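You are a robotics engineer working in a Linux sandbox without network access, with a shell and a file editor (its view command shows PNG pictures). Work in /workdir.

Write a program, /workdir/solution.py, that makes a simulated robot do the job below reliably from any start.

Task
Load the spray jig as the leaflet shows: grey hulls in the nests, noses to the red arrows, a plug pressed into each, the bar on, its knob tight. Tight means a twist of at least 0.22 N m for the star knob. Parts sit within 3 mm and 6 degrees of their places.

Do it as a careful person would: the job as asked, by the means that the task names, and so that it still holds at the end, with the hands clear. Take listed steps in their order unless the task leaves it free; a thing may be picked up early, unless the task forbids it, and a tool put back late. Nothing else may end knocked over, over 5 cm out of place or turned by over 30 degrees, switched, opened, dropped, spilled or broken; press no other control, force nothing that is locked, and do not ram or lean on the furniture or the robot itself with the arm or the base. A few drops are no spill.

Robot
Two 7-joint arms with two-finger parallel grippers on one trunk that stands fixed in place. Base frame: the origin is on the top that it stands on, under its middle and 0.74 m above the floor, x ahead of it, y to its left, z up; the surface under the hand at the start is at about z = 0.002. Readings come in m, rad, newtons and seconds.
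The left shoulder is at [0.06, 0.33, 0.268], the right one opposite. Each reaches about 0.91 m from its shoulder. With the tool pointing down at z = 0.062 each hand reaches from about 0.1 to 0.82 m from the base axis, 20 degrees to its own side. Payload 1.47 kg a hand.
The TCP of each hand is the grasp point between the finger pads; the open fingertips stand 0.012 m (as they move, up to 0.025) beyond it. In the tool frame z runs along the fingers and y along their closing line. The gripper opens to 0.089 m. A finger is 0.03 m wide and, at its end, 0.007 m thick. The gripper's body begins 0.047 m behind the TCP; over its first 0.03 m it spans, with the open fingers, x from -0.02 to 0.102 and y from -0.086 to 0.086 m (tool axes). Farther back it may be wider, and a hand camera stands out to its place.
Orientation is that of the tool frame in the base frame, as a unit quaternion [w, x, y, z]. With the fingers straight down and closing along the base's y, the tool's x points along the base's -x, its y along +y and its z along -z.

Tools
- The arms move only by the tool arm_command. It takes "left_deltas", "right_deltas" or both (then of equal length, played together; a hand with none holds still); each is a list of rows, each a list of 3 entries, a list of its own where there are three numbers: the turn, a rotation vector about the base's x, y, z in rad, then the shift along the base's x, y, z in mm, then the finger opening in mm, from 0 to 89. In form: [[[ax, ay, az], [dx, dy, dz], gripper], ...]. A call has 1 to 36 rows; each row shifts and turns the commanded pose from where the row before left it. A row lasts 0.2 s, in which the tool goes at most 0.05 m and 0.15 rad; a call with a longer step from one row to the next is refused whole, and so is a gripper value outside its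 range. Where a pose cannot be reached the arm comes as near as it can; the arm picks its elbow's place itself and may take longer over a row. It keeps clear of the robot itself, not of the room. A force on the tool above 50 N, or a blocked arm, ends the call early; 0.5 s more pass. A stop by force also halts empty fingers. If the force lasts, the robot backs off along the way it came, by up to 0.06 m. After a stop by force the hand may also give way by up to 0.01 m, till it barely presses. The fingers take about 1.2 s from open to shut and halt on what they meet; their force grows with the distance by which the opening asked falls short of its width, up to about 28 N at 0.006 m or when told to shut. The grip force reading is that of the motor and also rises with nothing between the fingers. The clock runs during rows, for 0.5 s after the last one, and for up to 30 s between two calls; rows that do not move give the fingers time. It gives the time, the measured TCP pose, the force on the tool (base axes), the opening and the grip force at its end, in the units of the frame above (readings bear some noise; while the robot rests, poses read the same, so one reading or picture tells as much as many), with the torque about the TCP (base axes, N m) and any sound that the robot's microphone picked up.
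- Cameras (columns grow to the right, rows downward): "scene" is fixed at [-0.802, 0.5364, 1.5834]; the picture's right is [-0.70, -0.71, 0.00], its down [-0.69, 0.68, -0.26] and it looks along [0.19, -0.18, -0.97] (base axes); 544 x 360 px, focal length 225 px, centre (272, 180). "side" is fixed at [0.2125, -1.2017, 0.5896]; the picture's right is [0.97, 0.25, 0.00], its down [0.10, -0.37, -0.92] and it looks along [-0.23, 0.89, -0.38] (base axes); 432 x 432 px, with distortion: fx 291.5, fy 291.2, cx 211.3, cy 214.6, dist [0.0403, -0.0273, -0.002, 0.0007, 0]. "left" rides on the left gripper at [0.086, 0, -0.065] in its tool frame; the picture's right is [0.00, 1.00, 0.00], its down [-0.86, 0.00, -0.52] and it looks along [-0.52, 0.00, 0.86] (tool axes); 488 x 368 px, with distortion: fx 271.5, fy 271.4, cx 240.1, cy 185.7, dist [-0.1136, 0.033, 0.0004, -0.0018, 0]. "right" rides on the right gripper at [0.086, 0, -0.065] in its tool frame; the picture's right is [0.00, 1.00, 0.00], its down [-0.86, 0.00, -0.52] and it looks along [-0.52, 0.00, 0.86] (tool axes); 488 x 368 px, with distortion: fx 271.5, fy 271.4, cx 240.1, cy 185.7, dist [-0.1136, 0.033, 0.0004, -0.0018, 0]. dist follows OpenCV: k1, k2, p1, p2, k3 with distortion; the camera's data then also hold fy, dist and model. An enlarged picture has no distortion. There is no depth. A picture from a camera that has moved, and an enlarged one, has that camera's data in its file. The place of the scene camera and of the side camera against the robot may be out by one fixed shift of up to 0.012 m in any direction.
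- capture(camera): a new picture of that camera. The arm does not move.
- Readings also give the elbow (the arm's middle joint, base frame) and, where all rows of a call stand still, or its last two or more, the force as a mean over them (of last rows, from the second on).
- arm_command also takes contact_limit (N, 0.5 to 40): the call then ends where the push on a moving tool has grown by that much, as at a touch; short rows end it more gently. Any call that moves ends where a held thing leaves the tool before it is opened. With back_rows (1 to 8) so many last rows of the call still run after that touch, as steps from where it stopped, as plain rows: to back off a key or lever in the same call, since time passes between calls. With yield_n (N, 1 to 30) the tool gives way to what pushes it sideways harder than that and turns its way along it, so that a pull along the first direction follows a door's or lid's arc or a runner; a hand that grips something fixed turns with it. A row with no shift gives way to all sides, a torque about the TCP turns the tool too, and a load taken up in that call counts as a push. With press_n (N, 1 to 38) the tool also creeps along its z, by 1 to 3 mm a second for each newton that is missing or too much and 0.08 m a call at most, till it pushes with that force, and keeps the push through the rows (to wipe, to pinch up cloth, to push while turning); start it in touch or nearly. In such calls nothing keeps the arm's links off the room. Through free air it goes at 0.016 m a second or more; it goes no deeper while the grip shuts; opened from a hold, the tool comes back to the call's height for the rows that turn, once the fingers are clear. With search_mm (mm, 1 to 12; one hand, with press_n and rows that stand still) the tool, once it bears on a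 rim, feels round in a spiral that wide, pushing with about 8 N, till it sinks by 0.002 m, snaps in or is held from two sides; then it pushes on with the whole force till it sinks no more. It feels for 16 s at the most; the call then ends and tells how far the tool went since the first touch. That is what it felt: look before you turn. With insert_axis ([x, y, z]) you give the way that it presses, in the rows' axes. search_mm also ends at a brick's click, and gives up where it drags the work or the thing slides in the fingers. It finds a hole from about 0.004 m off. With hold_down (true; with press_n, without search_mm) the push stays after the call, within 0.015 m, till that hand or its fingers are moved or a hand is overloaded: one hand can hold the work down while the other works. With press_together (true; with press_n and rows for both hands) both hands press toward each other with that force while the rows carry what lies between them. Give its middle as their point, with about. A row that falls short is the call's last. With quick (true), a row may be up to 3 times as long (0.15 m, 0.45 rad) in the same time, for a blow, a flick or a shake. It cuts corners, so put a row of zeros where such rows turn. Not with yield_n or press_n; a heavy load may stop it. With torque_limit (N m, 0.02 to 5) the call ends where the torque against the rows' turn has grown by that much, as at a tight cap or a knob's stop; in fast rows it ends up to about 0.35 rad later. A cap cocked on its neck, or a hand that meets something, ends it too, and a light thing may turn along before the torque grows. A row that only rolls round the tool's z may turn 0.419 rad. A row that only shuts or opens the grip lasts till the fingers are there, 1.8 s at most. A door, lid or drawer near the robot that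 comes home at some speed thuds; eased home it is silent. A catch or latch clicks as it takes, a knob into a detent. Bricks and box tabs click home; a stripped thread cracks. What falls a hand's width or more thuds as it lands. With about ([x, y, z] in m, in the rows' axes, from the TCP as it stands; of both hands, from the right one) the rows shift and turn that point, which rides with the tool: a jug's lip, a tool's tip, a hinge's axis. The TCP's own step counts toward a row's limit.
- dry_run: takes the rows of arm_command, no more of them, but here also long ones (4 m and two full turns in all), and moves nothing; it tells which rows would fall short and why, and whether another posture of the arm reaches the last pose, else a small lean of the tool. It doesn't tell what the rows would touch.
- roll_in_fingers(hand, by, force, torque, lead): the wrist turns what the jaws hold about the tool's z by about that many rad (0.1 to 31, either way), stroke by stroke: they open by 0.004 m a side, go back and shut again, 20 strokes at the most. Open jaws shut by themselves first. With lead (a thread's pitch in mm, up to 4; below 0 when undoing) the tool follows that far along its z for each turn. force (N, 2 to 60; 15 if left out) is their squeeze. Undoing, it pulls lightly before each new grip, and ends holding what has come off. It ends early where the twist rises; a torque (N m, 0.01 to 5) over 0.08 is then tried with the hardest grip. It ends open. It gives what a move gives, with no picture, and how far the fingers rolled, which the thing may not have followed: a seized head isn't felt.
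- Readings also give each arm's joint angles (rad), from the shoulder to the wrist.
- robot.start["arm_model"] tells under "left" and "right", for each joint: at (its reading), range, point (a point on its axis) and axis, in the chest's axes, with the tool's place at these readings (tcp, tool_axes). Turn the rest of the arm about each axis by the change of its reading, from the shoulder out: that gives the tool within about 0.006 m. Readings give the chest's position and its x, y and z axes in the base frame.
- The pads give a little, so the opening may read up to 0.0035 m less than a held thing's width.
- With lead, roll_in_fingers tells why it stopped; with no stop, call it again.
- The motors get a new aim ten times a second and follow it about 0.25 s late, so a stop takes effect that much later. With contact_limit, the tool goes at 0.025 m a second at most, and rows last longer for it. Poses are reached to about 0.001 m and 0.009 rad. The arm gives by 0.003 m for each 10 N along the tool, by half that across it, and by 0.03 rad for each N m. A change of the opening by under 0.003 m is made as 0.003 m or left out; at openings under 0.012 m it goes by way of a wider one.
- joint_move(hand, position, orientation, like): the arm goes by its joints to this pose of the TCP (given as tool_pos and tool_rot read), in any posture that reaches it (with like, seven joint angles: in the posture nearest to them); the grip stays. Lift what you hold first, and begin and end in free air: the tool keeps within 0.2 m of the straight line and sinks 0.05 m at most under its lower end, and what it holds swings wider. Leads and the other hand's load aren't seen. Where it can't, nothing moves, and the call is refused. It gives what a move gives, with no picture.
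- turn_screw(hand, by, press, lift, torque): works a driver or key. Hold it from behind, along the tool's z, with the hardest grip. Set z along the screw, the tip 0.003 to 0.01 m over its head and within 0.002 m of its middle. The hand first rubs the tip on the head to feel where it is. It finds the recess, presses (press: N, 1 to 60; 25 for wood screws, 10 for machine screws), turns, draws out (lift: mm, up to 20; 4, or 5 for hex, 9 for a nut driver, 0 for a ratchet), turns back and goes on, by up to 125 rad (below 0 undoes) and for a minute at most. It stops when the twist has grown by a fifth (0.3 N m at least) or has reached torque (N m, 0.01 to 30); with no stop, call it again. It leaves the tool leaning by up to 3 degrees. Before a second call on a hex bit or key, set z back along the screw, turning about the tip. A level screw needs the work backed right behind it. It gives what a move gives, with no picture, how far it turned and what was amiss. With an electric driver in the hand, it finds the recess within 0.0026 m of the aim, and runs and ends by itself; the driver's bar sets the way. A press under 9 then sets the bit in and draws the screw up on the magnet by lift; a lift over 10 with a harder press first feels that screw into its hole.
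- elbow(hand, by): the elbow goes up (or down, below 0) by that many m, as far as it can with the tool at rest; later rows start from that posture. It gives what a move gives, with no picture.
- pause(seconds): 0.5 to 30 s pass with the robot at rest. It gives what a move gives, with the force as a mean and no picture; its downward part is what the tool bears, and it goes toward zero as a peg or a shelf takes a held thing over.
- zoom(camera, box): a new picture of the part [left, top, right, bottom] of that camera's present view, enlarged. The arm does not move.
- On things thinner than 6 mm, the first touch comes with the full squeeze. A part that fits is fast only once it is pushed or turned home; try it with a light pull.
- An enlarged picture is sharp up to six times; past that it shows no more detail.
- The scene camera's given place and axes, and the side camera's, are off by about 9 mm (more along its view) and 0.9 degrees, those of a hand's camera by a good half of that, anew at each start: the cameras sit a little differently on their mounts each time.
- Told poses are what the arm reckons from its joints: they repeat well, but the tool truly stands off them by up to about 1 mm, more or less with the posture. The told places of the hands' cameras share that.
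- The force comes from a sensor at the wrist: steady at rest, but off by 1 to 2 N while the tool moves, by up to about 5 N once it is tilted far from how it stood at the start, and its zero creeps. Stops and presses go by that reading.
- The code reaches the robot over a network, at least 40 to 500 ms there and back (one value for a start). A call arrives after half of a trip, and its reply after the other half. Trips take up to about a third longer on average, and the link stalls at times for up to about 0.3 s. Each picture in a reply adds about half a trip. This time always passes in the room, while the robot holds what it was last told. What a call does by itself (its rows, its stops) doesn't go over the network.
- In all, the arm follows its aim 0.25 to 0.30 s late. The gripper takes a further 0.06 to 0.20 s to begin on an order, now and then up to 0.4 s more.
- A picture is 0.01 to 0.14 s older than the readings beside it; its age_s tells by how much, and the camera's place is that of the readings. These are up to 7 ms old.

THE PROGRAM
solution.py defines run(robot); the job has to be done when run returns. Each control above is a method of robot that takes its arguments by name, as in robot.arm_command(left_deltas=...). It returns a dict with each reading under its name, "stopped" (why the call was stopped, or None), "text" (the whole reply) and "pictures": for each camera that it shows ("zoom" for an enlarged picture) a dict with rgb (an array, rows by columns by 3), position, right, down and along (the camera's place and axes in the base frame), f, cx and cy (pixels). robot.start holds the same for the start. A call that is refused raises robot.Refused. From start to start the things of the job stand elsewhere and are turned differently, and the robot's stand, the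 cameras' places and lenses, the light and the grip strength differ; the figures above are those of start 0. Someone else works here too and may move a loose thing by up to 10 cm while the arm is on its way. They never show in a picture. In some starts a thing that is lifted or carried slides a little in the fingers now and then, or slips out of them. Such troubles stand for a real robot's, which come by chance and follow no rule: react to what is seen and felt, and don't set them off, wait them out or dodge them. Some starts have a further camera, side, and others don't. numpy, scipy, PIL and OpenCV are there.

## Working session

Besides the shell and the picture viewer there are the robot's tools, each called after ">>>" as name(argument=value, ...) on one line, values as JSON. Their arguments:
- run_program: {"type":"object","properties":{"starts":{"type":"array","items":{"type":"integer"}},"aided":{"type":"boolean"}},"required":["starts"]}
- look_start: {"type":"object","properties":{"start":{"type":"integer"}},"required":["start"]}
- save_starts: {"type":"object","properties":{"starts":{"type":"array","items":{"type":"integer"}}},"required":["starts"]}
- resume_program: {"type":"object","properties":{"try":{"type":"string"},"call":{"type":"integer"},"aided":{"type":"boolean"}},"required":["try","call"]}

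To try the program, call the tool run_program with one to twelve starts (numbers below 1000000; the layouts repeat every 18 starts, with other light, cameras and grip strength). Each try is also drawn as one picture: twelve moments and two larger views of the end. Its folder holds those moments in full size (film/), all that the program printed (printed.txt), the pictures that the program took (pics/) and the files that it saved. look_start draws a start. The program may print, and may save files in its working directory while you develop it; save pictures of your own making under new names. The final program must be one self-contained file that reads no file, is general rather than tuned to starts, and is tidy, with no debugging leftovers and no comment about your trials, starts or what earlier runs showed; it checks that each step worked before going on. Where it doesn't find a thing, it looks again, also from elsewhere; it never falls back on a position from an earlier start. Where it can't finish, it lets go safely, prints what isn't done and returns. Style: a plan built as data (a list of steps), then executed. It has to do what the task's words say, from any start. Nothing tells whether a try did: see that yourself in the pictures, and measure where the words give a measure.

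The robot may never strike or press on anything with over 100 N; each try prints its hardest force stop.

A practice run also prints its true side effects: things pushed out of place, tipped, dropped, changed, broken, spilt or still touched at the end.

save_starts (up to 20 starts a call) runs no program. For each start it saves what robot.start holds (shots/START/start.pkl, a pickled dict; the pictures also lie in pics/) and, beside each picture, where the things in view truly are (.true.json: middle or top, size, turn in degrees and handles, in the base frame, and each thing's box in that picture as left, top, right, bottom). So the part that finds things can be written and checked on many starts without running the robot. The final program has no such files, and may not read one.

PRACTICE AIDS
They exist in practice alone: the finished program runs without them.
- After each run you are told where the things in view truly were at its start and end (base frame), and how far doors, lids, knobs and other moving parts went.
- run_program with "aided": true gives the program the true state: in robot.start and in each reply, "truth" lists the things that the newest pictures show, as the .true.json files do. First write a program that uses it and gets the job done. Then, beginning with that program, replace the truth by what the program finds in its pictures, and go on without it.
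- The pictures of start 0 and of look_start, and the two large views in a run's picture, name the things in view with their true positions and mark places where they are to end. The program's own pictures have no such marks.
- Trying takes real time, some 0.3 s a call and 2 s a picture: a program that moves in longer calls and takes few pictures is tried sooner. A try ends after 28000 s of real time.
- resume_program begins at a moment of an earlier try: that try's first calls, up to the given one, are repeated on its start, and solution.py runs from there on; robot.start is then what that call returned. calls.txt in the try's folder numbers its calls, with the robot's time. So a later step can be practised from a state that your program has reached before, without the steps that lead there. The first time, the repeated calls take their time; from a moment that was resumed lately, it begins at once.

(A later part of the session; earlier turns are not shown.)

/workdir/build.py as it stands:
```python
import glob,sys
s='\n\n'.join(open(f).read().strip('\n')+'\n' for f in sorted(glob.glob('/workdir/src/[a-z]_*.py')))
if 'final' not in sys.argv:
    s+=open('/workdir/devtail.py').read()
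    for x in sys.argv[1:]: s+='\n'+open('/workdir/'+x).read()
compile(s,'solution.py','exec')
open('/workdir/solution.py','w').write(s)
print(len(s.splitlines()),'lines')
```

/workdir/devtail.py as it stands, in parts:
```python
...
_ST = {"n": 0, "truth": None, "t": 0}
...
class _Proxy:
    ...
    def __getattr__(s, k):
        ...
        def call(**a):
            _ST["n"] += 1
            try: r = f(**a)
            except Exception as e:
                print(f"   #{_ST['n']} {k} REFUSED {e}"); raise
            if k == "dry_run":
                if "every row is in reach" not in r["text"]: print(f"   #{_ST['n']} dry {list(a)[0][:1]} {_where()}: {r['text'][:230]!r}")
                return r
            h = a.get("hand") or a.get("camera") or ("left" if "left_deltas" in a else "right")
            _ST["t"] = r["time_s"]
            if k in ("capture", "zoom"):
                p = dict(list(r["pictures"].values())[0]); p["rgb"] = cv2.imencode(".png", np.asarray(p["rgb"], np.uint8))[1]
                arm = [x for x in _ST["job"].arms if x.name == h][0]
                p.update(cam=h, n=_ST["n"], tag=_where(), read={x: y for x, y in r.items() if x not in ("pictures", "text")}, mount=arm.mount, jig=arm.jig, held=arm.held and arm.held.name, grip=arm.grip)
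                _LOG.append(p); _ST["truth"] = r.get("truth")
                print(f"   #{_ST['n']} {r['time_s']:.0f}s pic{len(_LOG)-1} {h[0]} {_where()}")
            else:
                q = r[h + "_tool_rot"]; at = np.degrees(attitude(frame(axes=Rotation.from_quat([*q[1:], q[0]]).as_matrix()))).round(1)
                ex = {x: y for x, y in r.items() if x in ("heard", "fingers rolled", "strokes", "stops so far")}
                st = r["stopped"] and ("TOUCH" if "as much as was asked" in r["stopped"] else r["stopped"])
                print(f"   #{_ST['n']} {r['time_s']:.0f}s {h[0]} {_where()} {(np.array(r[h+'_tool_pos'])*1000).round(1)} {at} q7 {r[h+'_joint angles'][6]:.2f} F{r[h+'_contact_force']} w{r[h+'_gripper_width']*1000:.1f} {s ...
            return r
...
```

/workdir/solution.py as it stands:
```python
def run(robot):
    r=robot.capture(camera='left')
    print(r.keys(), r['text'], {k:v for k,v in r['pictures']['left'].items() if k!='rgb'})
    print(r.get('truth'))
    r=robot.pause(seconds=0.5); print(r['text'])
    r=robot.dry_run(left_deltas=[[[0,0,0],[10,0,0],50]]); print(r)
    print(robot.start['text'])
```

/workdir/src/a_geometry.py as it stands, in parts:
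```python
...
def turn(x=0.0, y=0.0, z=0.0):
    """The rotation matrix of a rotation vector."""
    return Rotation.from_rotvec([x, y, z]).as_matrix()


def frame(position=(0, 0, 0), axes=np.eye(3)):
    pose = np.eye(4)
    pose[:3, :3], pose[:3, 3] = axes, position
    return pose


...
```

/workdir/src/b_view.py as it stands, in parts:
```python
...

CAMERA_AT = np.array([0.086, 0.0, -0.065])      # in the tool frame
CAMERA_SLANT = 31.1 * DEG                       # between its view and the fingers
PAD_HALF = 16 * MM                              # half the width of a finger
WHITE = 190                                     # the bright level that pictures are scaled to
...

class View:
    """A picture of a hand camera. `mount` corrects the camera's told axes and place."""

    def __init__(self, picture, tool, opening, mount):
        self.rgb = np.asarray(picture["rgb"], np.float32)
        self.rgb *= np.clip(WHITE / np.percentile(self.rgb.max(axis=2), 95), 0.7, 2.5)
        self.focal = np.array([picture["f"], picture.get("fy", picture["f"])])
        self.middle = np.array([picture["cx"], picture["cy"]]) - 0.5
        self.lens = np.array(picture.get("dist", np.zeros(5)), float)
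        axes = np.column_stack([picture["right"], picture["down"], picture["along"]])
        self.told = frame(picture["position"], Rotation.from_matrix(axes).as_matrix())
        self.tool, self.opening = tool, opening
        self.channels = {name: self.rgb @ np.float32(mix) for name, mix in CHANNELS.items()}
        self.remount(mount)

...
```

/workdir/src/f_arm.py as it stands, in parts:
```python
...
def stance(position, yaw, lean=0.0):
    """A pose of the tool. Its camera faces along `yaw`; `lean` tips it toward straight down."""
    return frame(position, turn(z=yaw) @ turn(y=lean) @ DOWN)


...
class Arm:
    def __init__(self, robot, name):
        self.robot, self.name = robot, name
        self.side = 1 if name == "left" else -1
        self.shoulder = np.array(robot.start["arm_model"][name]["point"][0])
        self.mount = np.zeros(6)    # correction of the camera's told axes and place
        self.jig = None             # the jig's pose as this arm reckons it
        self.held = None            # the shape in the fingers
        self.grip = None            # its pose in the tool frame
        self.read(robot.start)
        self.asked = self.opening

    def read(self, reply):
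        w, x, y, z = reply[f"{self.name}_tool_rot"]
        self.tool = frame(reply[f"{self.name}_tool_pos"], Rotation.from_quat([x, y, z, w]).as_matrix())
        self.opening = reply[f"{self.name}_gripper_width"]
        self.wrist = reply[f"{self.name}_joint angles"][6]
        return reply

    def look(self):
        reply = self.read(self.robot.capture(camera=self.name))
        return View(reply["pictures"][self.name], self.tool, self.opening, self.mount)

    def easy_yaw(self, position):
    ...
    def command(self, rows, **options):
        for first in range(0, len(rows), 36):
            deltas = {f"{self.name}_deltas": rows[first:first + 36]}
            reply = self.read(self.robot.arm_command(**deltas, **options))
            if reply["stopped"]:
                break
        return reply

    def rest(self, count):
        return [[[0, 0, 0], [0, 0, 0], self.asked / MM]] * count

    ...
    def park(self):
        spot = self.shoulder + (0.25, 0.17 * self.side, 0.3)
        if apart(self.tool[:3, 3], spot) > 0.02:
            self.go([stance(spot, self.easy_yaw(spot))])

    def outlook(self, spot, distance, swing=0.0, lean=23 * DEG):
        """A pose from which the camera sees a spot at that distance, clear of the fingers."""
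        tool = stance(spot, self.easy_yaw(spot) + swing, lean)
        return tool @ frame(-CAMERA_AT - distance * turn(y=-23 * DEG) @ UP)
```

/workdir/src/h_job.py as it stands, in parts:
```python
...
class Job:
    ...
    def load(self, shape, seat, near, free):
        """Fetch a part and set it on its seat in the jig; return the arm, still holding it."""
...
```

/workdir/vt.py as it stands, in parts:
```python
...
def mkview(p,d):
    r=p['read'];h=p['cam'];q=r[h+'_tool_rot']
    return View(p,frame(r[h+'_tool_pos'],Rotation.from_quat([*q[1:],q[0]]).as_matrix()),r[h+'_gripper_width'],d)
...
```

```bash
cd /workdir && python3 - <<'E'
p='/workdir/src/b_view.py'; s=open(p).read()
s=s.replace('''class View:''','''def camera_pose(picture):
    axes = np.column_stack([picture["right"], picture["down"], picture["along"]])
    return frame(picture["position"], Rotation.from_matrix(axes).as_matrix())


class View:''')
s=s.replace('''        axes = np.column_stack([picture["right"], picture["down"], picture["along"]])
        self.told = frame(picture["position"], Rotation.from_matrix(axes).as_matrix())
        self.tool, self.opening = tool, opening
''','''        self.told, self.tool, self.opening = camera_pose(picture), tool, opening
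''')
s=s.replace('''CAMERA_AT = np.array([0.086, 0.0, -0.065])      # in the tool frame
CAMERA_SLANT = 31.1 * DEG                       # between its view and the fingers
''','')
open(p,'w').write(s)
p='/workdir/src/f_arm.py'; s=open(p).read()
s=s.replace('''        self.asked = self.opening

''','''        self.asked = self.opening
        self.camera = np.linalg.inv(self.tool) @ camera_pose(robot.start["pictures"][name])

''',1)
s=s.replace('''        reply = self.read(self.robot.capture(camera=self.name))
        return View(reply["pictures"][self.name], self.tool, self.opening, self.mount)
''','''        picture = self.robot.capture(camera=self.name)["pictures"][self.name]
        self.tool = camera_pose(picture) @ np.linalg.inv(self.camera)
        return View(picture, self.tool, self.opening, self.mount)
''')
s=s.replace("-CAMERA_AT - distance","-self.camera[:3, 3] - distance")
open(p,'w').write(s)
p='/workdir/devtail.py'; s=open(p).read()
s=s.replace('''            _ST["t"] = r["time_s"]
''','''            _ST["t"] = r.get("time_s", _ST["t"])
''').replace('''read={x: y for x, y in r.items() if x not in ("pictures", "text")}, mount''','''truth=r.get("truth"), tool=camera_pose(p) @ np.linalg.inv(arm.camera), opening=arm.opening, mount''').replace('''{r['time_s']:.0f}s pic''','''pic''')
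open(p,'w').write(s)
E
python3 build.py; python3 - <<'E'
import pickle
exec(open('/workdir/vt.py').read())
for i in range(0,18,3):
    s=pickle.load(open(f'/workdir/shots/{i}/start.pkl','rb'))
    for h in ('left','right'):
        p=dict(s['pictures'][h]);p.update(cam=h,read=s);v=mkview(p,np.zeros(6)); M=np.linalg.inv(v.tool)@v.told
        print(i,h,M[:3,3],M[:3,2],M[:3,0])
E
```

```text
1091 lines
0 left [ 0.0852 -0.0003 -0.0639] [-0.5183 -0.0005  0.8552] [0.0013 1.     0.0014]
0 right [ 0.0857 -0.0005 -0.0656] [-0.5165 -0.0006  0.8563] [0.0014 1.     0.0015]
3 left [ 0.0856 -0.001  -0.0641] [-0.5181  0.0006  0.8553] [0.0013 1.     0.    ]
3 right [ 0.0866 -0.0008 -0.0657] [-0.5183  0.0001  0.8552] [-0.0006  1.     -0.0005]
6 left [ 0.0862 -0.0008 -0.0645] [-0.5172  0.0019  0.8559] [ 0.0013  1.     -0.0014]
6 right [ 0.0866 -0.0006 -0.0651] [-0.5165  0.0012  0.8563] [ 0.0012  1.     -0.0007]
9 left [ 0.0863  0.0008 -0.0641] [-0.5175 -0.001   0.8557] [-0.0008  1.      0.0006]
9 right [ 0.0854  0.0005 -0.0651] [-0.5178 -0.0018  0.8555] [-0.0006  1.      0.0017]
12 left [ 0.0869 -0.0004 -0.0641] [-0.5176  0.0003  0.8556] [-0.0006  1.     -0.0007]
12 right [ 0.0872  0.0003 -0.0652] [-0.5175 -0.0007  0.8557] [0.0001 1.     0.0009]
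15 left [ 0.0866 -0.0008 -0.0643] [-0.5161 -0.0003  0.8565] [0.0003 1.     0.0005]
15 right [ 0.0868 -0.0004 -0.0652] [-0.5158 -0.001   0.8567] [-0.      1.      0.0012]
```

>>> run_program(starts=[0], aided=true)

```text
start 0: the program ran to its end; ended at 264 s after 165 calls; force stops 0; side effects: jig hull is still touched; jig hull is still touched; picture: runs/012_start0/film.png
truly, at the start (base frame, m): primed hull middle [0.313, 0.486, 0.017], turned -70.0 degrees; primed hull middle [0.338, 0.408, 0.017], turned -75.0 degrees; primed hull middle [0.456, -0.237, 0.017], turned 100.0 degrees; primed hull middle [0.468, -0.318, 0.017], turned -84.0 degrees; clamp bar middle [0.438, 0.065, 0.008], turned -96.0 degrees; masking plug middle [0.224, 0.372, 0.015], turned -72.0 degrees; masking plug middle [0.338, -0.254, 0.015], turned -82.0 degrees; masking plug middle [0.349, -0.335, 0.015], turned -82.0 degrees; star knob middle [0.158, -0.115, 0.011], turned 157.0 degrees; blue kitting tray middle [0.283, 0.434, 0.007], turned -72.0 degrees; leaflet middle [0.599, 0.06, 0.133], turned -91.0 degrees
truly, at the end (base frame, m): primed hull middle [0.2, 0.016, 0.036], turned -90.0 degrees; primed hull middle [0.199, 0.016, 0.014], turned -90.0 degrees; primed hull middle [0.319, 0.013, 0.021], turned -90.0 degrees; primed hull middle [0.319, -0.061, 0.021], turned -90.0 degrees; clamp bar middle [0.438, 0.065, 0.008], turned -96.0 degrees; masking plug middle [0.338, -0.254, 0.015], turned -82.0 degrees; masking plug middle [0.349, -0.335, 0.015], turned -82.0 degrees; star knob middle [0.158, -0.115, 0.011], turned 157.0 degrees; shipping label middle [0.209, -0.66, 0.075], turned -90.0 degrees; label feeder middle [0.235, -0.66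, 0.038], turned -90.0 degrees; blue kitting tray middle [0.418, -0.284, 0.007], turned -82.0 degrees; leaflet middle [0.599, 0.06, 0.133], turned -91.0 degrees; green model box middle [0.024, -0.62, 0.021], turned -2.0 degrees; blue kitting tray middle [0.283, 0.434, 0.007], turned -72.0 degrees
 err [3.5 0.2 0.3]
   #157 253s l follow<bring<load<nest_hull [339.4 105.8 108.3] [179.9   0.1  -0.1] q7 1.50 F[0.4, 0.3, -0.7] w49.5  
   #158 pic38 l look<regard<lower<load
      fit regard hull x1 [315.9 105.5 79.9] yaw 179.9 up(-0.1,0.1,1.00) moved [0.4 0.1 0.2] agree [np.float64(0.96)] | true [0.317, 0.106, 0.091] yaw -90.0 tilt 0 err [ 3.9 -0.5 -0.3]
   #159 255s l follow<lower<load<nest_hull [339.2 106.6  46.3] [180.    0.   -0.3] q7 1.55 F[0.3, 0.3, -0.6] w49.5  
   #160 256s l follow<lower<load<nest_hull [341.6 104.6  46. ] [180.    0.   -0.3] q7 1.55 F[0.2, 0.3, -0.9] w49.5  
   #161 258s l feel<lower<load<nest_hull [341.3 104.8  41.4] [180.    0.   -0.3] q7 1.56 F[0.2, 1.0, 0.1] w49.5 TOUCH 
hull in nest 3: the hull does not go onto its seat
   #163 261s l follow<bring<put_aside<recover [226.6  19.9 108.6] [-179.8    0.1    0. ] q7 1.86 F[0.3, 0.3, -0.6] w49.5  
   #164 pic39 l look<regard<lower<put_aside
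      fit regard hull x1 [203.3 19.2 80.0] yaw -179.9 up(-0.1,0.3,1.00) moved [-0.  0. -0.] agree [np.float64(0.93)] | true [0.205, 0.019, 0.091] yaw -90.0 tilt 0 err [ 3.3  0.2 -0.3]
   #165 264s l follow<lower<put_aside<recover [223.3  16.7  48. ] [180.    0.    0.3] q7 1.93 F[-3.0, -0.3, 22.6] w49.5  
CRASH Traceback (most recent call last):
  File "solution.py", line 1000, in run
    step.action(job, *step.arguments)
    ~~~~~~~~~~~^^^^^^^^^^^^^^^^^^^^^^
  File "solution.py", line 937, in nest_hull
    arm = self.load(HULL, seat, (-0.05, np.sign(y) * 0.35, 0), 8 * MM)
  File "solution.py", line 917, in load
    raise Trouble(f"the {shape.name} does not go onto its seat")
<run_path>.Trouble: the hull does not go onto its seat

During handling of the above exception, another exception occurred:

Traceback (most recent call last):
  File "solution.py", line 1087, in run
    _run(_Proxy(robot))
    ~~~~^^^^^^^^^^^^^^^
  File "solution.py", line 1005, in run
    job.recover()
    ~~~~~~~~~~~^^
  File "solution.py", line 981, in recover
    self.put_aside(arm)
    ~~~~~~~~~~~~~~^^^^^
  File "solution.py", line 903, in put_aside
    self.lower(arm, pose, 8 * MM)
    ~~~~~~~~~~^^^^^^^^^^^^^^^^^^^
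  File "solution.py", line 890, in lower
    arm.follow([raised(pose, free) @ np.linalg.inv(arm.grip)])
    ~~~~~~~~~~^^^^^^^^^^^^^^^^^^^^^^^^^^^^^^^^^^^^^^^^^^^^^^^^
  File "solution.py", line 584, in follow
    raise Trouble(f"the {self.name} arm fell short")
<run_path>.Trouble: the left arm fell short

END real 285s cpu 11s robot 264s calls 165 pics 40
```

```bash
cd /workdir && sed -e 's/np.float64//g' runs/012_start0/printed.txt | cut -c1-210 | head -120
```

```text
   #2 7s r follow<go<park<use [ 309.9 -499.6  299.8] [146.    0.   -0.3] q7 0.04 F[0.0, -0.4, -0.1] w88.9  
   #4 13s l follow<go<overlook<find_jig [265.4  90.8 287.4] [130.4  23.   -0.2] q7 -0.35 F[-0.2, 0.6, -0.3] w88.9  
   #5 pic0 l look<overlook<find_jig<learn_jig
   #7 18s l follow<go<learn_jig [276.3  67.3 165.9] [26.6  9.8  0.1] q7 -1.99 F[0.1, 0.4, 0.2] w88.9  
   #8 pic1 l look<learn_jig
   #10 23s l follow<go<learn_jig [256.5  63.8 130.2] [126.4   0.1  -0.1] q7 -0.14 F[0.0, 0.2, 0.1] w88.9  
   #11 pic2 l look<learn_jig
   #13 28s l follow<go<learn_jig [247.6  45.4 166.4] [-133.7    9.9    0.1] q7 1.63 F[-0.3, 0.2, 0.1] w88.9  
   #14 pic3 l look<learn_jig
      CAL [-1.6  1.   1.6 -2.6 -0.3  2.5] [315.8 59.8 -0.3] yaw -180.0 up(0.0,0.0,1.00) res [0.1 0.1 0.  0.  0.1 0.  0.1 0.  0.1 0.1 0.1 0.2 0.  0.1 0.1]
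done: jig located with the left camera
   #16 33s l follow<go<park<use [307.8 499.9 300.1] [-145.8    0.1   -0.4] q7 0.27 F[0.0, 0.0, -0.2] w88.9  
   #18 38s r follow<go<overlook<find_jig [286.9  14.7 285.6] [-123.8   23.    -0.2] q7 -0.39 F[0.1, -0.3, 0.2] w88.9  
   #19 pic4 r look<overlook<find_jig<learn_jig
   #21 43s r follow<go<learn_jig [245.1  73.5 164.8] [143.  10.   0.] q7 1.36 F[-0.5, -0.1, 0.2] w88.9  
   #22 pic5 r look<learn_jig
   #24 48s r follow<go<learn_jig [258.3  57.3 128.3] [-117.7    0.2   -0.1] q7 -0.15 F[0.1, -0.1, 0.3] w88.9  
   #25 pic6 r look<learn_jig
   #27 53s r follow<go<learn_jig [278.8  56.3 164.2] [-17.3  10.1   0.1] q7 -1.92 F[0.6, 0.0, 0.4] w88.9  
   #28 pic7 r look<learn_jig
      CAL [ 1.7  0.5 -2.2  2.   3.4  1.6] [315.5 58.6 0.6] yaw -179.6 up(0.0,0.0,1.00) res [0.3 0.  0.1 0.1 0.  0.1 0.2 0.2 0.2 0.2 0.2 0.  0.2 0.2 0.2]
done: jig located with the right camera
   #30 60s r follow<go<overlook<search [ 282.4 -297.6  245.7] [-171.4   23.1   -0.1] q7 -0.62 F[-0.2, 0.6, -0.3] w88.9  
   #31 pic8 r look<overlook<search<pick
      sight hull [466.2 -318.6 3.5] yaw -174.4 up(0.0,0.0,1.00) agree 0.74 | true [0.468, -0.318, 0.017] yaw -84.0 tilt 0 err [ 3.2 -0.1 -2.7]
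      sight hull [461.4 -235.6 4.0] yaw 10.7 up(0.0,0.0,1.00) agree 0.81 | true [0.456, -0.237, 0.017] yaw 100.0 tilt 0 err [ 0.5  0.5 -2.3]
      sight plug [350.5 -336.5 2.9] yaw 0.0 up(0.0,0.0,1.00) agree 1.00 | true [0.349, -0.335, 0.015] yaw -82.0 tilt 0 err [ 1.5 -1.5 -3.1]
      sight plug [338.0 -254.1 2.8] yaw 0.0 up(0.0,0.0,1.00) agree 1.00 | true [0.338, -0.254, 0.015] yaw -82.0 tilt 0 err [ 0.  -0.1 -3.2]
   #33 64s r follow<approach<pick<load [ 489.9 -314.9   92.4] [-174.7   -0.1    0.1] q7 -0.51 F[0.2, 0.3, 0.6] w64.7  
   #34 pic9 r look<pick<load<nest_hull
      sight hull [464.0 -320.2 5.9] yaw -173.2 up(0.0,0.0,1.00) agree 0.95 | true [0.468, -0.318, 0.017] yaw -84.0 tilt 0 err [ 0.9 -1.6 -0.4]
      sight hull [458.8 -237.4 5.2] yaw 10.0 up(0.0,0.0,1.00) agree 0.98 | true [0.456, -0.237, 0.017] yaw 100.0 tilt 0 err [-2.1 -1.2 -1. ]
      fit pick hull x2 [464.8 -320.0 7.2] yaw -173.5 up(0.0,0.0,1.00) moved [0.8 0.3 1.3] agree [(0.25), (0.99)] | true [0.468, -0.318, 0.017] yaw -84.0 tilt 0 err [ 1.8 -1.4  0.9]
   #35 66s r follow<pick<load<nest_hull [ 488.5 -315.5   71.6] [-173.7    0.2   -0.2] q7 -0.56 F[-0.2, -0.6, 0.2] w64.7  
   #36 69s r feel<pick<load<nest_hull [ 489.8 -317.1   36.4] [-173.3   -0.2    0.1] q7 -0.64 F[0.1, 0.2, 0.2] w64.7  
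   #37 pic10 r look<pick<load<nest_hull
      fit pick hull x1 [465.2 -320.1 7.3] yaw -173.5 up(0.0,0.0,1.00) moved [ 0.4 -0.1  0.1] agree [(0.94)] | true [0.468, -0.318, 0.017] yaw -84.0 tilt 0 err [ 2.1 -1.5  1. ]
      fit pick hull x2 [464.8 -320.1 7.1] yaw -173.4 up(0.0,0.0,1.00) moved [ 0.  -0.2 -0.1] agree [(0.98), (0.97)] | true [0.468, -0.318, 0.017] yaw -84.0 tilt 0 err [ 1.8 -1.6  0.8]
   #38 72s r set_fingers<pick<load<nest_hull [ 489.8 -317.1   36.6] [-173.3   -0.2    0.1] q7 -0.64 F[0.1, 0.4, 0.5] w49.5  
   #39 73s r follow<pick<load<nest_hull [ 490.2 -317.4  109.8] [-173.3   -0.2    0.1] q7 -0.50 F[0.0, 0.0, -0.9] w49.5  
   #40 pic11 r look<regard<pick<load
      fit regard hull x1 [466.3 -321.8 80.1] yaw -172.9 up(-0.9,0.0,1.00) moved [-0.3  0.1  0.2] agree [(0.97)] | true [0.468, -0.32, 0.09] yaw -83.0 tilt 0 err [ 3.1 -1.2  1. ]
   #42 78s r follow<bring<load<nest_hull [340.6 -59.8 109.5] [-179.5   -1.    -0.3] q7 0.13 F[0.0, -0.1, -0.7] w49.5  
   #43 pic12 r look<regard<lower<load
      fit regard hull x1 [315.7 -61.3 80.4] yaw -179.2 up(0.0,-0.3,1.00) moved [-0.2  0.  -0.1] agree [(0.96)] | true [0.318, -0.06, 0.09] yaw -90.0 tilt 1 err [ 2.7 -1.3  1.1]
   #44 80s r follow<lower<load<nest_hull [341.6 -60.1  48.1] [179.5  -0.8   0.2] q7 0.08 F[0.2, -0.1, -1.0] w49.5  
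   #45 81s r follow<lower<load<nest_hull [342.2 -61.1  46.7] [-180.    -1.1   -0.1] q7 0.06 F[0.1, 0.0, -0.8] w49.5  
   #46 83s r feel<lower<load<nest_hull [341.9 -61.3  41.1] [179.9  -1.1   0.1] q7 0.06 F[0.4, 1.0, 0.5] w49.5 TOUCH 
   #47 84s r set_fingers<release<nest_hull [341.9 -61.4  41. ] [179.9  -1.1   0.1] q7 0.06 F[0.3, -0.3, 0.7] w60.1  
   #48 86s r follow<release<nest_hull [341.8 -61.4 101.3] [179.9  -1.3   0.5] q7 0.15 F[0.3, 0.4, -0.2] w60.1  
   #49 pic13 r look<inspect<nest_hull
      fit <genexpr> hull x1 [316.1 -62.3 10.6] yaw -179.7 up(0.0,0.0,1.00) moved [-0.2 -0.9  0. ] agree [(0.97)] | true [0.319, -0.061, 0.021] yaw -90.0 tilt 0 err [ 2.1 -1.3  0.4]
done: hull in nest 1
   #51 90s r follow<go<overlook<search [ 282.3 -297.   245.9] [-171.9   23.1   -0.6] q7 -0.40 F[-0.1, 0.1, 0.2] w60.1  
   #52 pic14 r look<overlook<search<pick
      sight hull [461.7 -235.4 3.7] yaw 11.1 up(0.0,0.0,1.00) agree 0.77 | true [0.456, -0.237, 0.017] yaw 100.0 tilt 0 err [ 0.7  0.6 -2.5]
      sight hull [314.2 -57.3 3.9] yaw -179.6 up(0.0,0.0,1.00) agree 0.79 | true [0.319, -0.061, 0.021] yaw -90.0 tilt 0 err [ 0.2  3.8 -6.4]
      sight plug [350.8 -336.4 2.7] yaw 0.0 up(0.0,0.0,1.00) agree 1.00 | true [0.349, -0.335, 0.015] yaw -82.0 tilt 0 err [ 1.8 -1.4 -3.3]
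      sight plug [338.3 -254.1 2.9] yaw 0.0 up(0.0,0.0,1.00) agree 1.00 | true [0.338, -0.254, 0.015] yaw -82.0 tilt 0 err [ 0.3 -0.1 -3.1]
      sight knob [159.9 -118.7 2.0] yaw 6.7 up(0.0,0.0,1.00) agree 0.75 | true [0.158, -0.115, 0.011] yaw 157.0 tilt 0 err [ 1.9 -3.7  1.5]
   #54 94s r follow<go<park<use [ 308.3 -499.5  300.3] [145.8   0.2  -0.1] q7 -0.13 F[0.2, 0.0, 0.0] w60.1  
   #56 102s l follow<approach<pick<load [ 436.8 -240.4   92.1] [11.1 -0.5  0.3] q7 -1.90 F[0.2, 0.2, 0.1] w64.7  
   #57 pic15 l look<pick<load<nest_hull
      sight hull [460.8 -235.9 5.9] yaw 10.2 up(0.0,0.0,1.00) agree 0.99 | true [0.456, -0.237, 0.017] yaw 100.0 tilt 0 err [-0.1  0.2 -0.4]
      fit pick hull x2 [460.6 -235.9 6.3] yaw 10.3 up(0.0,0.0,1.00) moved [-0.2 -0.   0.5] agree [(0.81), (0.99)] | true [0.456, -0.237, 0.017] yaw 100.0 tilt 0 err [-0.3  0.2  0.1]
   #58 104s l follow<pick<load<nest_hull [ 436.2 -240.1   70.9] [10.1 -0.1 -0.1] q7 -1.92 F[0.0, 0.1, 0.3] w64.7  
   #59 106s l feel<pick<load<nest_hull [ 436.4 -240.2   36. ] [10.6 -0.1 -0.1] q7 -1.90 F[0.4, 0.1, 0.1] w64.7  
   #60 pic16 l look<pick<load<nest_hull
      fit pick hull x1 [459.8 -236.2 6.7] yaw 10.2 up(0.0,0.0,1.00) moved [-0.9 -0.3  0.4] agree [(0.9)] | true [0.456, -0.237, 0.017] yaw 100.0 tilt 0 err [-1.2 -0.   0.4]
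      fit pick hull x2 [460.4 -236.0 6.4] yaw 10.2 up(0.0,0.0,1.00) moved [-0.3 -0.1  0.1] agree [(0.99), (0.93)] | true [0.456, -0.237, 0.017] yaw 100.0 tilt 0 err [-0.6  0.1  0.1]
   #61 109s l set_fingers<pick<load<nest_hull [ 436.4 -240.2   36.3] [10.6 -0.1 -0.1] q7 -1.90 F[0.3, 0.2, 0.4] w49.9  
   #62 111s l follow<pick<load<nest_hull [ 436.2 -241.   110. ] [10.6 -0.1 -0.1] q7 -1.90 F[-0.1, 0.1, -1.1] w49.9  
   #63 pic17 l look<regard<pick<load
      fit regard hull x1 [460.0 -236.5 79.7] yaw 10.6 up(0.2,0.0,1.00) moved [-0.1 -0.4  0.2] agree [(0.96)] | true [0.456, -0.237, 0.09] yaw 101.0 tilt 0 err [-0.9 -0.5  0.4]
   #65 117s l follow<bring<load<nest_hull [340.5  13.2 109.8] [179.9  -0.5  -0.1] q7 0.83 F[0.4, 0.2, -1.0] w49.9  
   #66 pic18 l look<regard<lower<load
      fit regard hull x1 [318.3 12.8 80.1] yaw 179.9 up(0.4,0.2,1.00) moved [-0.3  0.   0. ] agree [(0.93)] | true [0.32, 0.013, 0.09] yaw -90.0 tilt 0 err [ 3.3 -0.2  0.8]
   #67 120s l follow<lower<load<nest_hull [337.2  14.6  47.6] [179.9   0.3  -0.2] q7 0.79 F[0.1, 0.3, -0.6] w49.9  
   #68 121s l follow<lower<load<nest_hull [340.1  13.2  47.4] [179.9   0.3  -0.2] q7 0.78 F[-0.2, 0.3, -0.8] w49.9  
   #69 122s l feel<lower<load<nest_hull [340.3  13.5  42.6] [179.9   0.3  -0.2] q7 0.78 F[0.0, 1.1, -0.6] w49.9 TOUCH 
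hull in nest 2: the hull does not go onto its seat
   #71 126s l follow<bring<put_aside<recover [225.6  19.3 110.3] [-179.9   -0.3   -0.2] q7 1.11 F[0.3, 0.2, -0.8] w49.5  
   #72 pic19 l look<regard<lower<put_aside
      fit regard hull x1 [203.6 18.9 80.7] yaw -179.9 up(0.2,0.0,1.00) moved [0.2 0.  0.1] agree [(0.93)] | true [0.205, 0.019, 0.091] yaw -90.0 tilt 0 err [ 3.6 -0.1  0.4]
   #73 128s l follow<lower<put_aside<recover [222.3  19.7  39.6] [-179.9   -0.2   -0.1] q7 1.08 F[-0.1, 0.0, -0.5] w49.5  
   #74 129s l follow<lower<put_aside<recover [224.5  19.4  38.8] [-179.9    0.2    0.2] q7 1.09 F[-0.3, 0.7, -1.1] w49.5  
   #75 130s l feel<lower<put_aside<recover [224.6  18.9  37.8] [-179.9    0.2    0.2] q7 1.09 F[-0.2, 0.2, 0.5] w49.5 TOUCH 
   #76 132s l set_fingers<release<put_aside<recover [224.6  18.9  37.7] [-179.8   -0.1   -0.2] q7 1.08 F[-0.2, 0.1, 0.1] w60.1  
   #77 133s l follow<release<put_aside<recover [224.8  19.8 101. ] [-179.8   -0.1   -0.1] q7 1.11 F[0.1, 0.0, -0.1] w60.1  
   #78 134s l set_fingers<recover [224.8  19.7 100.9] [-179.8   -0.1   -0.1] q7 1.11 F[0.2, 0.0, -0.1] w71.0  
   #79 136s l follow<recover [224.8  19.7 100.9] [-179.8   -0.1   -0.1] q7 1.11 F[0.2, -0.1, -0.2] w71.0  
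   #80 137s r set_fingers<recover [ 308.1 -499.4  300.2] [145.8   0.2  -0.1] q7 -0.13 F[0.0, 0.1, 0.1] w71.0  
   #81 138s r follow<recover [ 308.1 -499.4  300.2] [145.8   0.2  -0.1] q7 -0.13 F[-0.2, -0.2, -0.1] w71.0  
   #83 143s l follow<go<park<use [309.7 499.9 300.1] [-145.9    0.3   -0. ] q7 0.61 F[0.0, 0.2, -0.2] w71.0  
   #85 146s r follow<go<overlook<search [ 282.7 -298.3  245.5] [-171.6   23.     0.1] q7 -0.40 F[-0.3, -0.7, -0.3] w71.0  
   #86 pic20 r look<overlook<search<pick
      sight hull [313.9 -57.5 4.0] yaw -179.5 up(0.0,0.0,1.00) agree 0.80 | true [0.319, -0.061, 0.021] yaw -90.0 tilt 0 err [-0.1  3.6 -6.2]
      sight plug [350.6 -336.4 2.9] yaw 0.0 up(0.0,0.0,1.00) agree 1.00 | true [0.349, -0.335, 0.015] yaw -82.0 tilt 0 err [ 1.6 -1.4 -3.1]
      sight plug [338.0 -254.2 3.1] yaw 0.0 up(0.0,0.0,1.00) agree 1.00 | true [0.338, -0.254, 0.015] yaw -82.0 tilt 0 err [ 0.  -0.2 -2.9]
      sight knob [159.8 -119.2 2.5] yaw 10.6 up(0.0,0.0,1.00) agree 0.85 | true [0.158, -0.115, 0.011] yaw 157.0 tilt 0 err [ 1.8 -4.2  2. ]
   #88 150s r follow<go<overlook<search [ 361.5 -380.5  246. ] [170.   23.1  -0.3] q7 -0.34 F[-0.3, 0.2, -0.5] w71.0  
   #89 pic21 r look<overlook<search<pick
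      sight hull [311.8 -56.2 3.4] yaw -178.8 up(0.0,0.0,1.00) agree 0.91 | true [0.319, -0.061, 0.021] yaw -90.0 tilt 0 err [-2.2  4.9 -6.9]
      sight plug [348.4 -335.7 2.6] yaw 0.0 up(0.0,0.0,1.00) agree 0.93 | true [0.349, -0.335, 0.015] yaw -82.0 tilt 0 err [-0.6 -0.7 -3.4]
   #90 dry r reaches<go<overlook<search: "right hand would fall short: row 4, 5 (row 4: the arm would meet the robot's body; short by 0.054 m and 0.244 rad; another posture of the arm reaches the last pose)"
   #92 156s r follow<go<overlook<search [ 152.  -176.8  245.6] [-46.5  23.    0. ] q7 -1.83 F[0.7, -0.6, 0.0] w71.0  
   #93 pic22 r look<overlook<search<pick
      sight hull [318.8 -58.1 3.6] yaw -178.3 up(0.0,0.0,1.00) agree 0.63 | true [0.319, -0.061, 0.021] yaw -90.0 tilt 0 err [ 4.8  3.1 -6.7]
      sight hull [198.1 18.9 3.5] yaw -177.6 up(0.0,0.0,1.00) agree 0.78 | true [0.204, 0.018, 0.015] yaw -90.0 tilt 4 err [-0.9  1.1 -0.7]
      sight plug [340.6 -254.0 2.6] yaw 0.0 up(0.0,0.0,1.00) agree 0.82 | true [0.338, -0.254, 0.015] yaw -82.0 tilt 0 err [ 2.6  0.  -3.4]
      sight knob [158.5 -115.4 4.0] yaw 5.4 up(0.0,0.0,1.00) agree 1.00 | true [0.158, -0.115, 0.011] yaw 157.0 tilt 0 err [ 0.5 -0.4  3.5]
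   #95 163s r follow<approach<pick<load [222.9  19.8  97.8] [-177.5    0.1    0. ] q7 0.36 F[-0.2, -0.1, 0.2] w64.0  
   #96 pic23 r look<pick<load<nest_hull
      sight hull [316.4 -65.0 3.3] yaw 179.8 up(0.0,0.0,1.00) agree 0.72 | true [0.319, -0.061, 0.021] yaw -90.0 tilt 0 err [ 2.4 -4.  -7. ]
      sight hull [199.6 16.9 5.4] yaw -179.8 up(0.0,0.0,1.00) agree 0.76 | true [0.204, 0.018, 0.015] yaw -90.0 tilt 4 err [ 0.6 -1.1  1.1]
      fit pick hull x2 [199.3 17.0 6.8] yaw -179.4 up(0.0,0.0,1.00) moved [-0.2  0.1  1.4] agree [(0.43), (0.69)] | true [0.204, 0.018, 0.015] yaw -90.0 tilt 4 err [ 0.3 -0.9  2.6]
   #97 165s r follow<pick<load<nest_hull [223.1  18.6  71.5] [-179.2    0.1    0. ] q7 0.36 F[0.3, 0.1, 0.1] w64.0  
   #98 168s r feel<pick<load<nest_hull [224.7  17.   36.6] [-179.7   -0.2   -0.3] q7 0.31 F[-0.4, -0.2, -0.3] w64.0  
   #99 pic24 r look<pick<load<nest_hull
      fit pick hull x1 [201.0 16.4 6.4] yaw -179.7 up(0.0,0.0,1.00) moved [ 1.7 -0.6 -0.4] agree [(0.71)] | true [0.204, 0.018, 0.015] yaw -90.0 tilt 4 err [ 2.  -1.6  2.1]
```

```bash
cd /workdir && cat > x1.py <<'E'
def run(robot):
    for name in ("left","right"):
        a=Arm(robot,name); o=Arm(robot,"left" if name=="right" else "right")
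        o.read(robot.pause(seconds=0.5)); o.park(); a.read(robot.pause(seconds=0.5))
        cmd=a.tool.copy()
        def err(): 
            return f"{((a.tool-cmd)[:3,3]*1000).round(1)}{(Rotation.from_matrix(a.tool[:3,:3]@cmd[:3,:3].T).as_rotvec()*1000).round(0)}"
        def mv(goal,step,rest,tag,**k):
            nonlocal cmd
            a.tool=cmd
            rows=a.rows([goal],step,0.14)
            for r,s,_ in rows: cmd=frame(cmd[:3,3]+np.array(s)*MM,turn(*r)@cmd[:3,:3])
            a.command(rows+a.rest(rest),**k); out=[err()]
            for i in range(3): a.read(robot.pause(seconds=0.5 if i<2 else 1.5)); out.append(err())
            print(name,tag,' | '.join(out))
        for y in (0.1,-0.06):
            P=np.array([0.34,y,0.16])
            mv(stance(P,np.pi),0.045,0,'far')
            mv(stance(P-[0,0,0.06],np.pi),0.025,0,'down60')
            mv(stance(P-[0,0,0.07],np.pi),0.002,0,'down10 slow')
            mv(stance(P-[-0.001,0,0.07],np.pi),0.002,0,'x+1')
            mv(stance(P-[-0.001,0.0005,0.07],np.pi+0.004),0.002,0,'y-.5 yaw+4')
            mv(stance(P-[0,0,0.0],np.pi),0.025,0,'up')
            mv(stance(P-[0,0,0.06],np.pi),0.01,0,'down60 med')
E
python3 build.py x1.py
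```

```text
1116 lines
```

>>> run_program(starts=[0,3], aided=true)

```text
start 0: the program ran to its end; ended at 196 s after 120 calls; force stops 0; side effects: none; picture: runs/013_start0/film.png
truly, at the start (base frame, m): primed hull middle [0.313, 0.486, 0.017], turned -70.0 degrees; primed hull middle [0.338, 0.408, 0.017], turned -75.0 degrees; primed hull middle [0.456, -0.237, 0.017], turned 100.0 degrees; primed hull middle [0.468, -0.318, 0.017], turned -84.0 degrees; clamp bar middle [0.438, 0.065, 0.008], turned -96.0 degrees; masking plug middle [0.224, 0.372, 0.015], turned -72.0 degrees; masking plug middle [0.338, -0.254, 0.015], turned -82.0 degrees; masking plug middle [0.349, -0.335, 0.015], turned -82.0 degrees; star knob middle [0.158, -0.115, 0.011], turned 157.0 degrees; blue kitting tray middle [0.283, 0.434, 0.007], turned -72.0 degrees; leaflet middle [0.599, 0.06, 0.133], turned -91.0 degrees
truly, at the end (base frame, m): primed hull middle [0.313, 0.486, 0.017], turned -70.0 degrees; primed hull middle [0.338, 0.408, 0.017], turned -75.0 degrees; primed hull middle [0.456, -0.237, 0.017], turned 100.0 degrees; primed hull middle [0.468, -0.318, 0.017], turned -84.0 degrees; clamp bar middle [0.438, 0.065, 0.008], turned -96.0 degrees; masking plug middle [0.224, 0.372, 0.015], turned -72.0 degrees; masking plug middle [0.338, -0.254, 0.015], turned -82.0 degrees; masking plug middle [0.349, -0.335, 0.015], turned -82.0 degrees; star knob middle [0.158, -0.115, 0.011], turned 157.0 degrees; blue kitting tray middle [0.418, -0.284, 0.007], turned -82.0 degrees; leaflet middle [0.599, 0.06, 0.133], turned -91.0 degrees; blue kitting tray middle [0.283, 0.434, 0.007], turned -72.0 degrees
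1][-2.  4. -0.]
left x+1 [-0.7  0.1 -0.1][-2.  4. -0.] | [-0.7  0.1 -0.1][-2.  4. -0.] | [-0.7  0.1 -0.1][-2.  4. -0.] | [-0.7  0.1 -0.1][-2.  4. -0.]
left y-.5 yaw+4 [-0.  -0.1 -0. ][-2.  4. -4.] | [-0.  -0.1 -0. ][-2.  4. -4.] | [-0.  -0.1 -0.1][-2.  4. -4.] | [-0.  -0.1 -0. ][-2.  4. -4.]
left up [-0.1  0.1 -0.2][-4.  4. -0.] | [-0.3  0.2  0.1][-2.  4. -0.] | [-0.3  0.2  0.2][-2.  4. -0.] | [-0.3  0.2  0.1][-2.  4. -0.]
left down60 med [-0.2 -0.1  0.3][-2.  4. -2.] | [-0.2 -0.1  0.3][-2.  4. -0.] | [-0.1 -0.1  0.3][-2.  4. -0.] | [-0.1 -0.1  0.3][-2.  4. -0.]
right far [ 0.3 -1.   0.7][-2.  2. -6.] | [ 0.3 -0.9  0.8][-2.  2. -6.] | [ 0.3 -0.9  0.8][-2.  2. -6.] | [ 0.3 -0.9  0.8][-2.  2. -6.]
right down60 [-0.6  0.1  1.2][-2.  2. -6.] | [-0.4  0.   1.2][-2.  2. -6.] | [-0.4  0.   1.2][-2.  2. -6.] | [-0.4  0.   1.2][-2.  2. -6.]
right down10 slow [-0.5  0.5  1. ][-2.  2. -4.] | [-0.4  0.4  0.9][-2.  2. -6.] | [-0.4  0.4  0.9][-2.  2. -6.] | [-0.4  0.4  0.9][-2.  2. -6.]
right x+1 [0.2 0.3 1.1][-2.  2. -6.] | [0.1 0.3 1. ][-2.  2. -6.] | [0.1 0.3 1. ][-2.  2. -6.] | [0.1 0.3 1. ][-2.  2. -6.]
right y-.5 yaw+4 [-0.5 -0.1  1. ][-2.  2.  2.] | [-0.5  0.   1.1][-2.  2. -0.] | [-0.5  0.   1.1][-2.  2. -0.] | [-0.5  0.   1.1][-2.  2. -0.]
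right up [-0.6  0.4  1. ][-4.  4. -4.] | [-0.6  0.6  0.6][-4.  4. -4.] | [-0.6  0.6  0.7][-4.  4. -4.] | [-0.6  0.6  0.7][-4.  4. -4.]
right down60 med [-0.7  0.7  0.5][-4.  6. -4.] | [-0.5  0.6  0.9][-4.  4. -4.] | [-0.5  0.6  0.8][-4.  4. -4.] | [-0.5  0.6  0.8][-4.  4. -4.]
right far [-0.1  0.2  0.9][-0.  2. -4.] | [0.  0.5 1. ][-2.  6. -4.] | [0.  0.4 1. ][-2.  4. -4.] | [0.  0.4 1. ][-2.  4. -4.]
right down60 [-0.4 -0.2  0.3][-4.  6. -4.] | [-0.1 -0.2  0.6][-4.  4. -4.] | [-0.1 -0.2  0.6][-4.  6. -4.] | [-0.2 -0.2  0.6][-4.  6. -4.]
right down10 slow [-0.3  0.4  1. ][-4.  6. -6.] | [-0.2  0.4  1.1][-4.  4. -4.] | [-0.2  0.5  1.1][-4.  6. -4.] | [-0.2  0.4  1.1][-4.  6. -4.]
right x+1 [-0.3 -0.2  1.3][-4.  4. -4.] | [-0.4 -0.2  1.3][-4.  4. -4.] | [-0.4 -0.2  1.3][-4.  4. -4.] | [-0.4 -0.2  1.3][-4.  6. -4.]
right y-.5 yaw+4 [-0.4  0.3  1.3][-4.  4.  2.] | [-0.4  0.3  1.2][-4.  4.  2.] | [-0.4  0.3  1.2][-4.  4.  2.] | [-0.4  0.3  1.2][-4.  4.  2.]
right up [-0.3  0.1  1.3][-0. -2. -4.] | [-0.2  0.   1. ][-2.  2. -4.] | [-0.2  0.   1. ][-2.  0. -4.] | [-0.2  0.   1. ][-2.  0. -4.]
right down60 med [-0.5  0.1  1.1][-2.  2. -4.] | [-0.3  0.2  1.4][-2.  0. -4.] | [-0.3  0.2  1.4][-2.  0. -4.] | [-0.3  0.2  1.4][-2.  2. -4.]

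start 3: the program ran to its end; ended at 197 s after 120 calls; force stops 0; side effects: none; picture: runs/013_start3/film.png
truly, at the start (base frame, m): primed hull middle [0.348, 0.384, 0.017], turned -97.0 degrees; primed hull middle [0.335, 0.304, 0.017], turned -102.0 degrees; primed hull middle [0.355, -0.275, 0.017], turned 102.0 degrees; primed hull middle [0.369, -0.356, 0.017], turned -82.0 degrees; clamp bar middle [0.51, 0.041, 0.008], turned -91.0 degrees; masking plug middle [0.23, 0.404, 0.015], turned -99.0 degrees; masking plug middle [0.217, 0.323, 0.015], turned -99.0 degrees; masking plug middle [0.237, -0.295, 0.015], turned -80.0 degrees; masking plug middle [0.251, -0.376, 0.015], turned -80.0 degrees; star knob middle [0.178, 0.058, 0.011], turned 75.0 degrees; leaflet middle [0.643, -0.027, 0.133], turned -88.0 degrees; blue kitting tray middle [0.318, -0.323, 0.007], turned -80.0 degrees; blue kitting tray middle [0.297, 0.351, 0.007], turned -99.0 degrees
truly, at the end (base frame, m): primed hull middle [0.348, 0.384, 0.017], turned -97.0 degrees; primed hull middle [0.335, 0.304, 0.017], turned -102.0 degrees; primed hull middle [0.355, -0.275, 0.017], turned 102.0 degrees; primed hull middle [0.369, -0.356, 0.017], turned -82.0 degrees; clamp bar middle [0.51, 0.041, 0.008], turned -91.0 degrees; masking plug middle [0.217, 0.323, 0.015], turned -99.0 degrees; masking plug middle [0.237, -0.295, 0.015], turned -80.0 degrees; masking plug middle [0.251, -0.376, 0.015], turned -80.0 degrees; star knob middle [0.178, 0.058, 0.011], turned 75.0 degrees; blue kitting tray middle [0.318, -0.323, 0.007], turned -80.0 degrees; leaflet middle [0.643, -0.027, 0.133], turned -88.0 degrees; blue kitting tray middle [0.297, 0.351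, 0.007], turned -99.0 degrees
| [-0.5  0.3  0.2][0. 0. 2.] | [-0.5  0.3  0.2][0. 0. 2.]
left x+1 [ 0.2 -0.4  0.2][0. 0. 2.] | [ 0.  -0.4  0. ][0. 0. 2.] | [ 0.  -0.4  0. ][0. 0. 2.] | [ 0.  -0.4  0. ][0. 0. 2.]
left y-.5 yaw+4 [0.  0.1 0. ][ 0.  0. -2.] | [0.  0.1 0. ][ 0.  0. -2.] | [0.  0.1 0. ][ 0.  0. -2.] | [0.  0.1 0. ][ 0.  0. -2.]
left up [0.  1.  0.2][-2. -0.  2.] | [ 0.1  0.9 -0.1][0. 0. 2.] | [ 0.1  0.9 -0.1][0. 0. 2.] | [ 0.1  0.9 -0.1][0. 0. 2.]
left down60 med [0.3 0.1 0.1][0. 0. 2.] | [0.2 0.1 0.5][0. 0. 2.] | [0.3 0.1 0.4][0. 0. 2.] | [0.2 0.1 0.4][0. 0. 2.]
right far [-0.4  0.2 -0.2][-6.  2. -2.] | [ 0.  -0.3 -0.2][-6.  4. -2.] | [ 0.  -0.3 -0.3][-6.  4. -2.] | [ 0.  -0.3 -0.3][-6.  4. -2.]
right down60 [ 0.6 -0.1 -0.2][-6.  4. -2.] | [ 0.5 -0.2  0. ][-6.  4. -2.] | [ 0.5 -0.2  0. ][-6.  4. -2.] | [ 0.5 -0.2  0. ][-6.  4. -2.]
right down10 slow [ 0.5 -0.1 -0.3][-6.  4. -2.] | [ 0.5 -0.2 -0.1][-6.  4. -2.] | [ 0.5 -0.1 -0.1][-6.  4. -2.] | [ 0.5 -0.2 -0.1][-6.  4. -2.]
right x+1 [ 0.5  0.2 -0.2][-6.  4. -2.] | [ 0.5  0.3 -0.2][-6.  4. -2.] | [ 0.5  0.3 -0.2][-6.  4. -2.] | [ 0.5  0.3 -0.2][-6.  4. -2.]
right y-.5 yaw+4 [ 0.7 -0.2 -0.1][-6.  4. -6.] | [ 0.6 -0.2 -0.1][-6.  4. -6.] | [ 0.6 -0.2 -0.1][-6.  4. -6.] | [ 0.6 -0.2 -0.1][-6.  4. -6.]
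right up [ 0.2 -0.2 -0.3][-6.  2. -2.] | [-0.2 -0.2  0.3][-6.  4. -2.] | [-0.2 -0.2  0.3][-6.  4. -2.] | [-0.2 -0.2  0.3][-6.  4. -2.]
right down60 med [ 0.2 -0.2  0. ][-6.  4. -2.] | [ 0.2 -0.2  0.3][-6.  4. -2.] | [ 0.2 -0.2  0.3][-6.  4. -2.] | [ 0.2 -0.2  0.3][-6.  4. -2.]
right far [-0.8 -0.6 -0.5][-2.  2. -2.] | [ 0.  -0.2  0.5][-6.  2. -2.] | [ 0.  -0.2  0.5][-6.  2. -2.] | [ 0.  -0.2  0.5][-6.  2. -2.]
right down60 [ 0.6 -0.  -0.2][-6.  4. -2.] | [ 0.5 -0.   0. ][-6.  2. -2.] | [ 0.5 -0.   0. ][-6.  4. -2.] | [ 0.5 -0.   0. ][-6.  4. -2.]
right down10 slow [ 0.1 -0.2  0.5][-6.  4. -2.] | [ 0.1 -0.2  0.6][-6.  2. -2.] | [ 0.1 -0.2  0.6][-6.  2. -2.] | [ 0.1 -0.2  0.6][-6.  4. -2.]
right x+1 [0.  0.3 0.6][-6.  4. -2.] | [-0.1  0.4  0.6][-6.  2. -2.] | [-0.1  0.4  0.6][-6.  2. -2.] | [-0.1  0.4  0.6][-6.  2. -2.]
right y-.5 yaw+4 [ 0.2 -0.2  0.3][-6.  4. -6.] | [ 0.2 -0.1  0.3][-6.  2. -6.] | [ 0.2 -0.1  0.3][-6.  2. -6.] | [ 0.2 -0.1  0.3][-6.  2. -6.]
right up [ 0.1 -0.2  0.8][-6.  2. -2.] | [ 0.2 -0.2  0.5][-6.  4. -2.] | [ 0.2 -0.1  0.5][-6.  2. -2.] | [ 0.2 -0.2  0.5][-6.  2. -2.]
right down60 med [ 0.3 -0.6  0.3][-6.  4. -2.] | [ 0.3 -0.6  0.5][-6.  2. -2.] | [ 0.3 -0.6  0.5][-6.  2. -2.] | [ 0.3 -0.6  0.5][-6.  2. -2.]
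```

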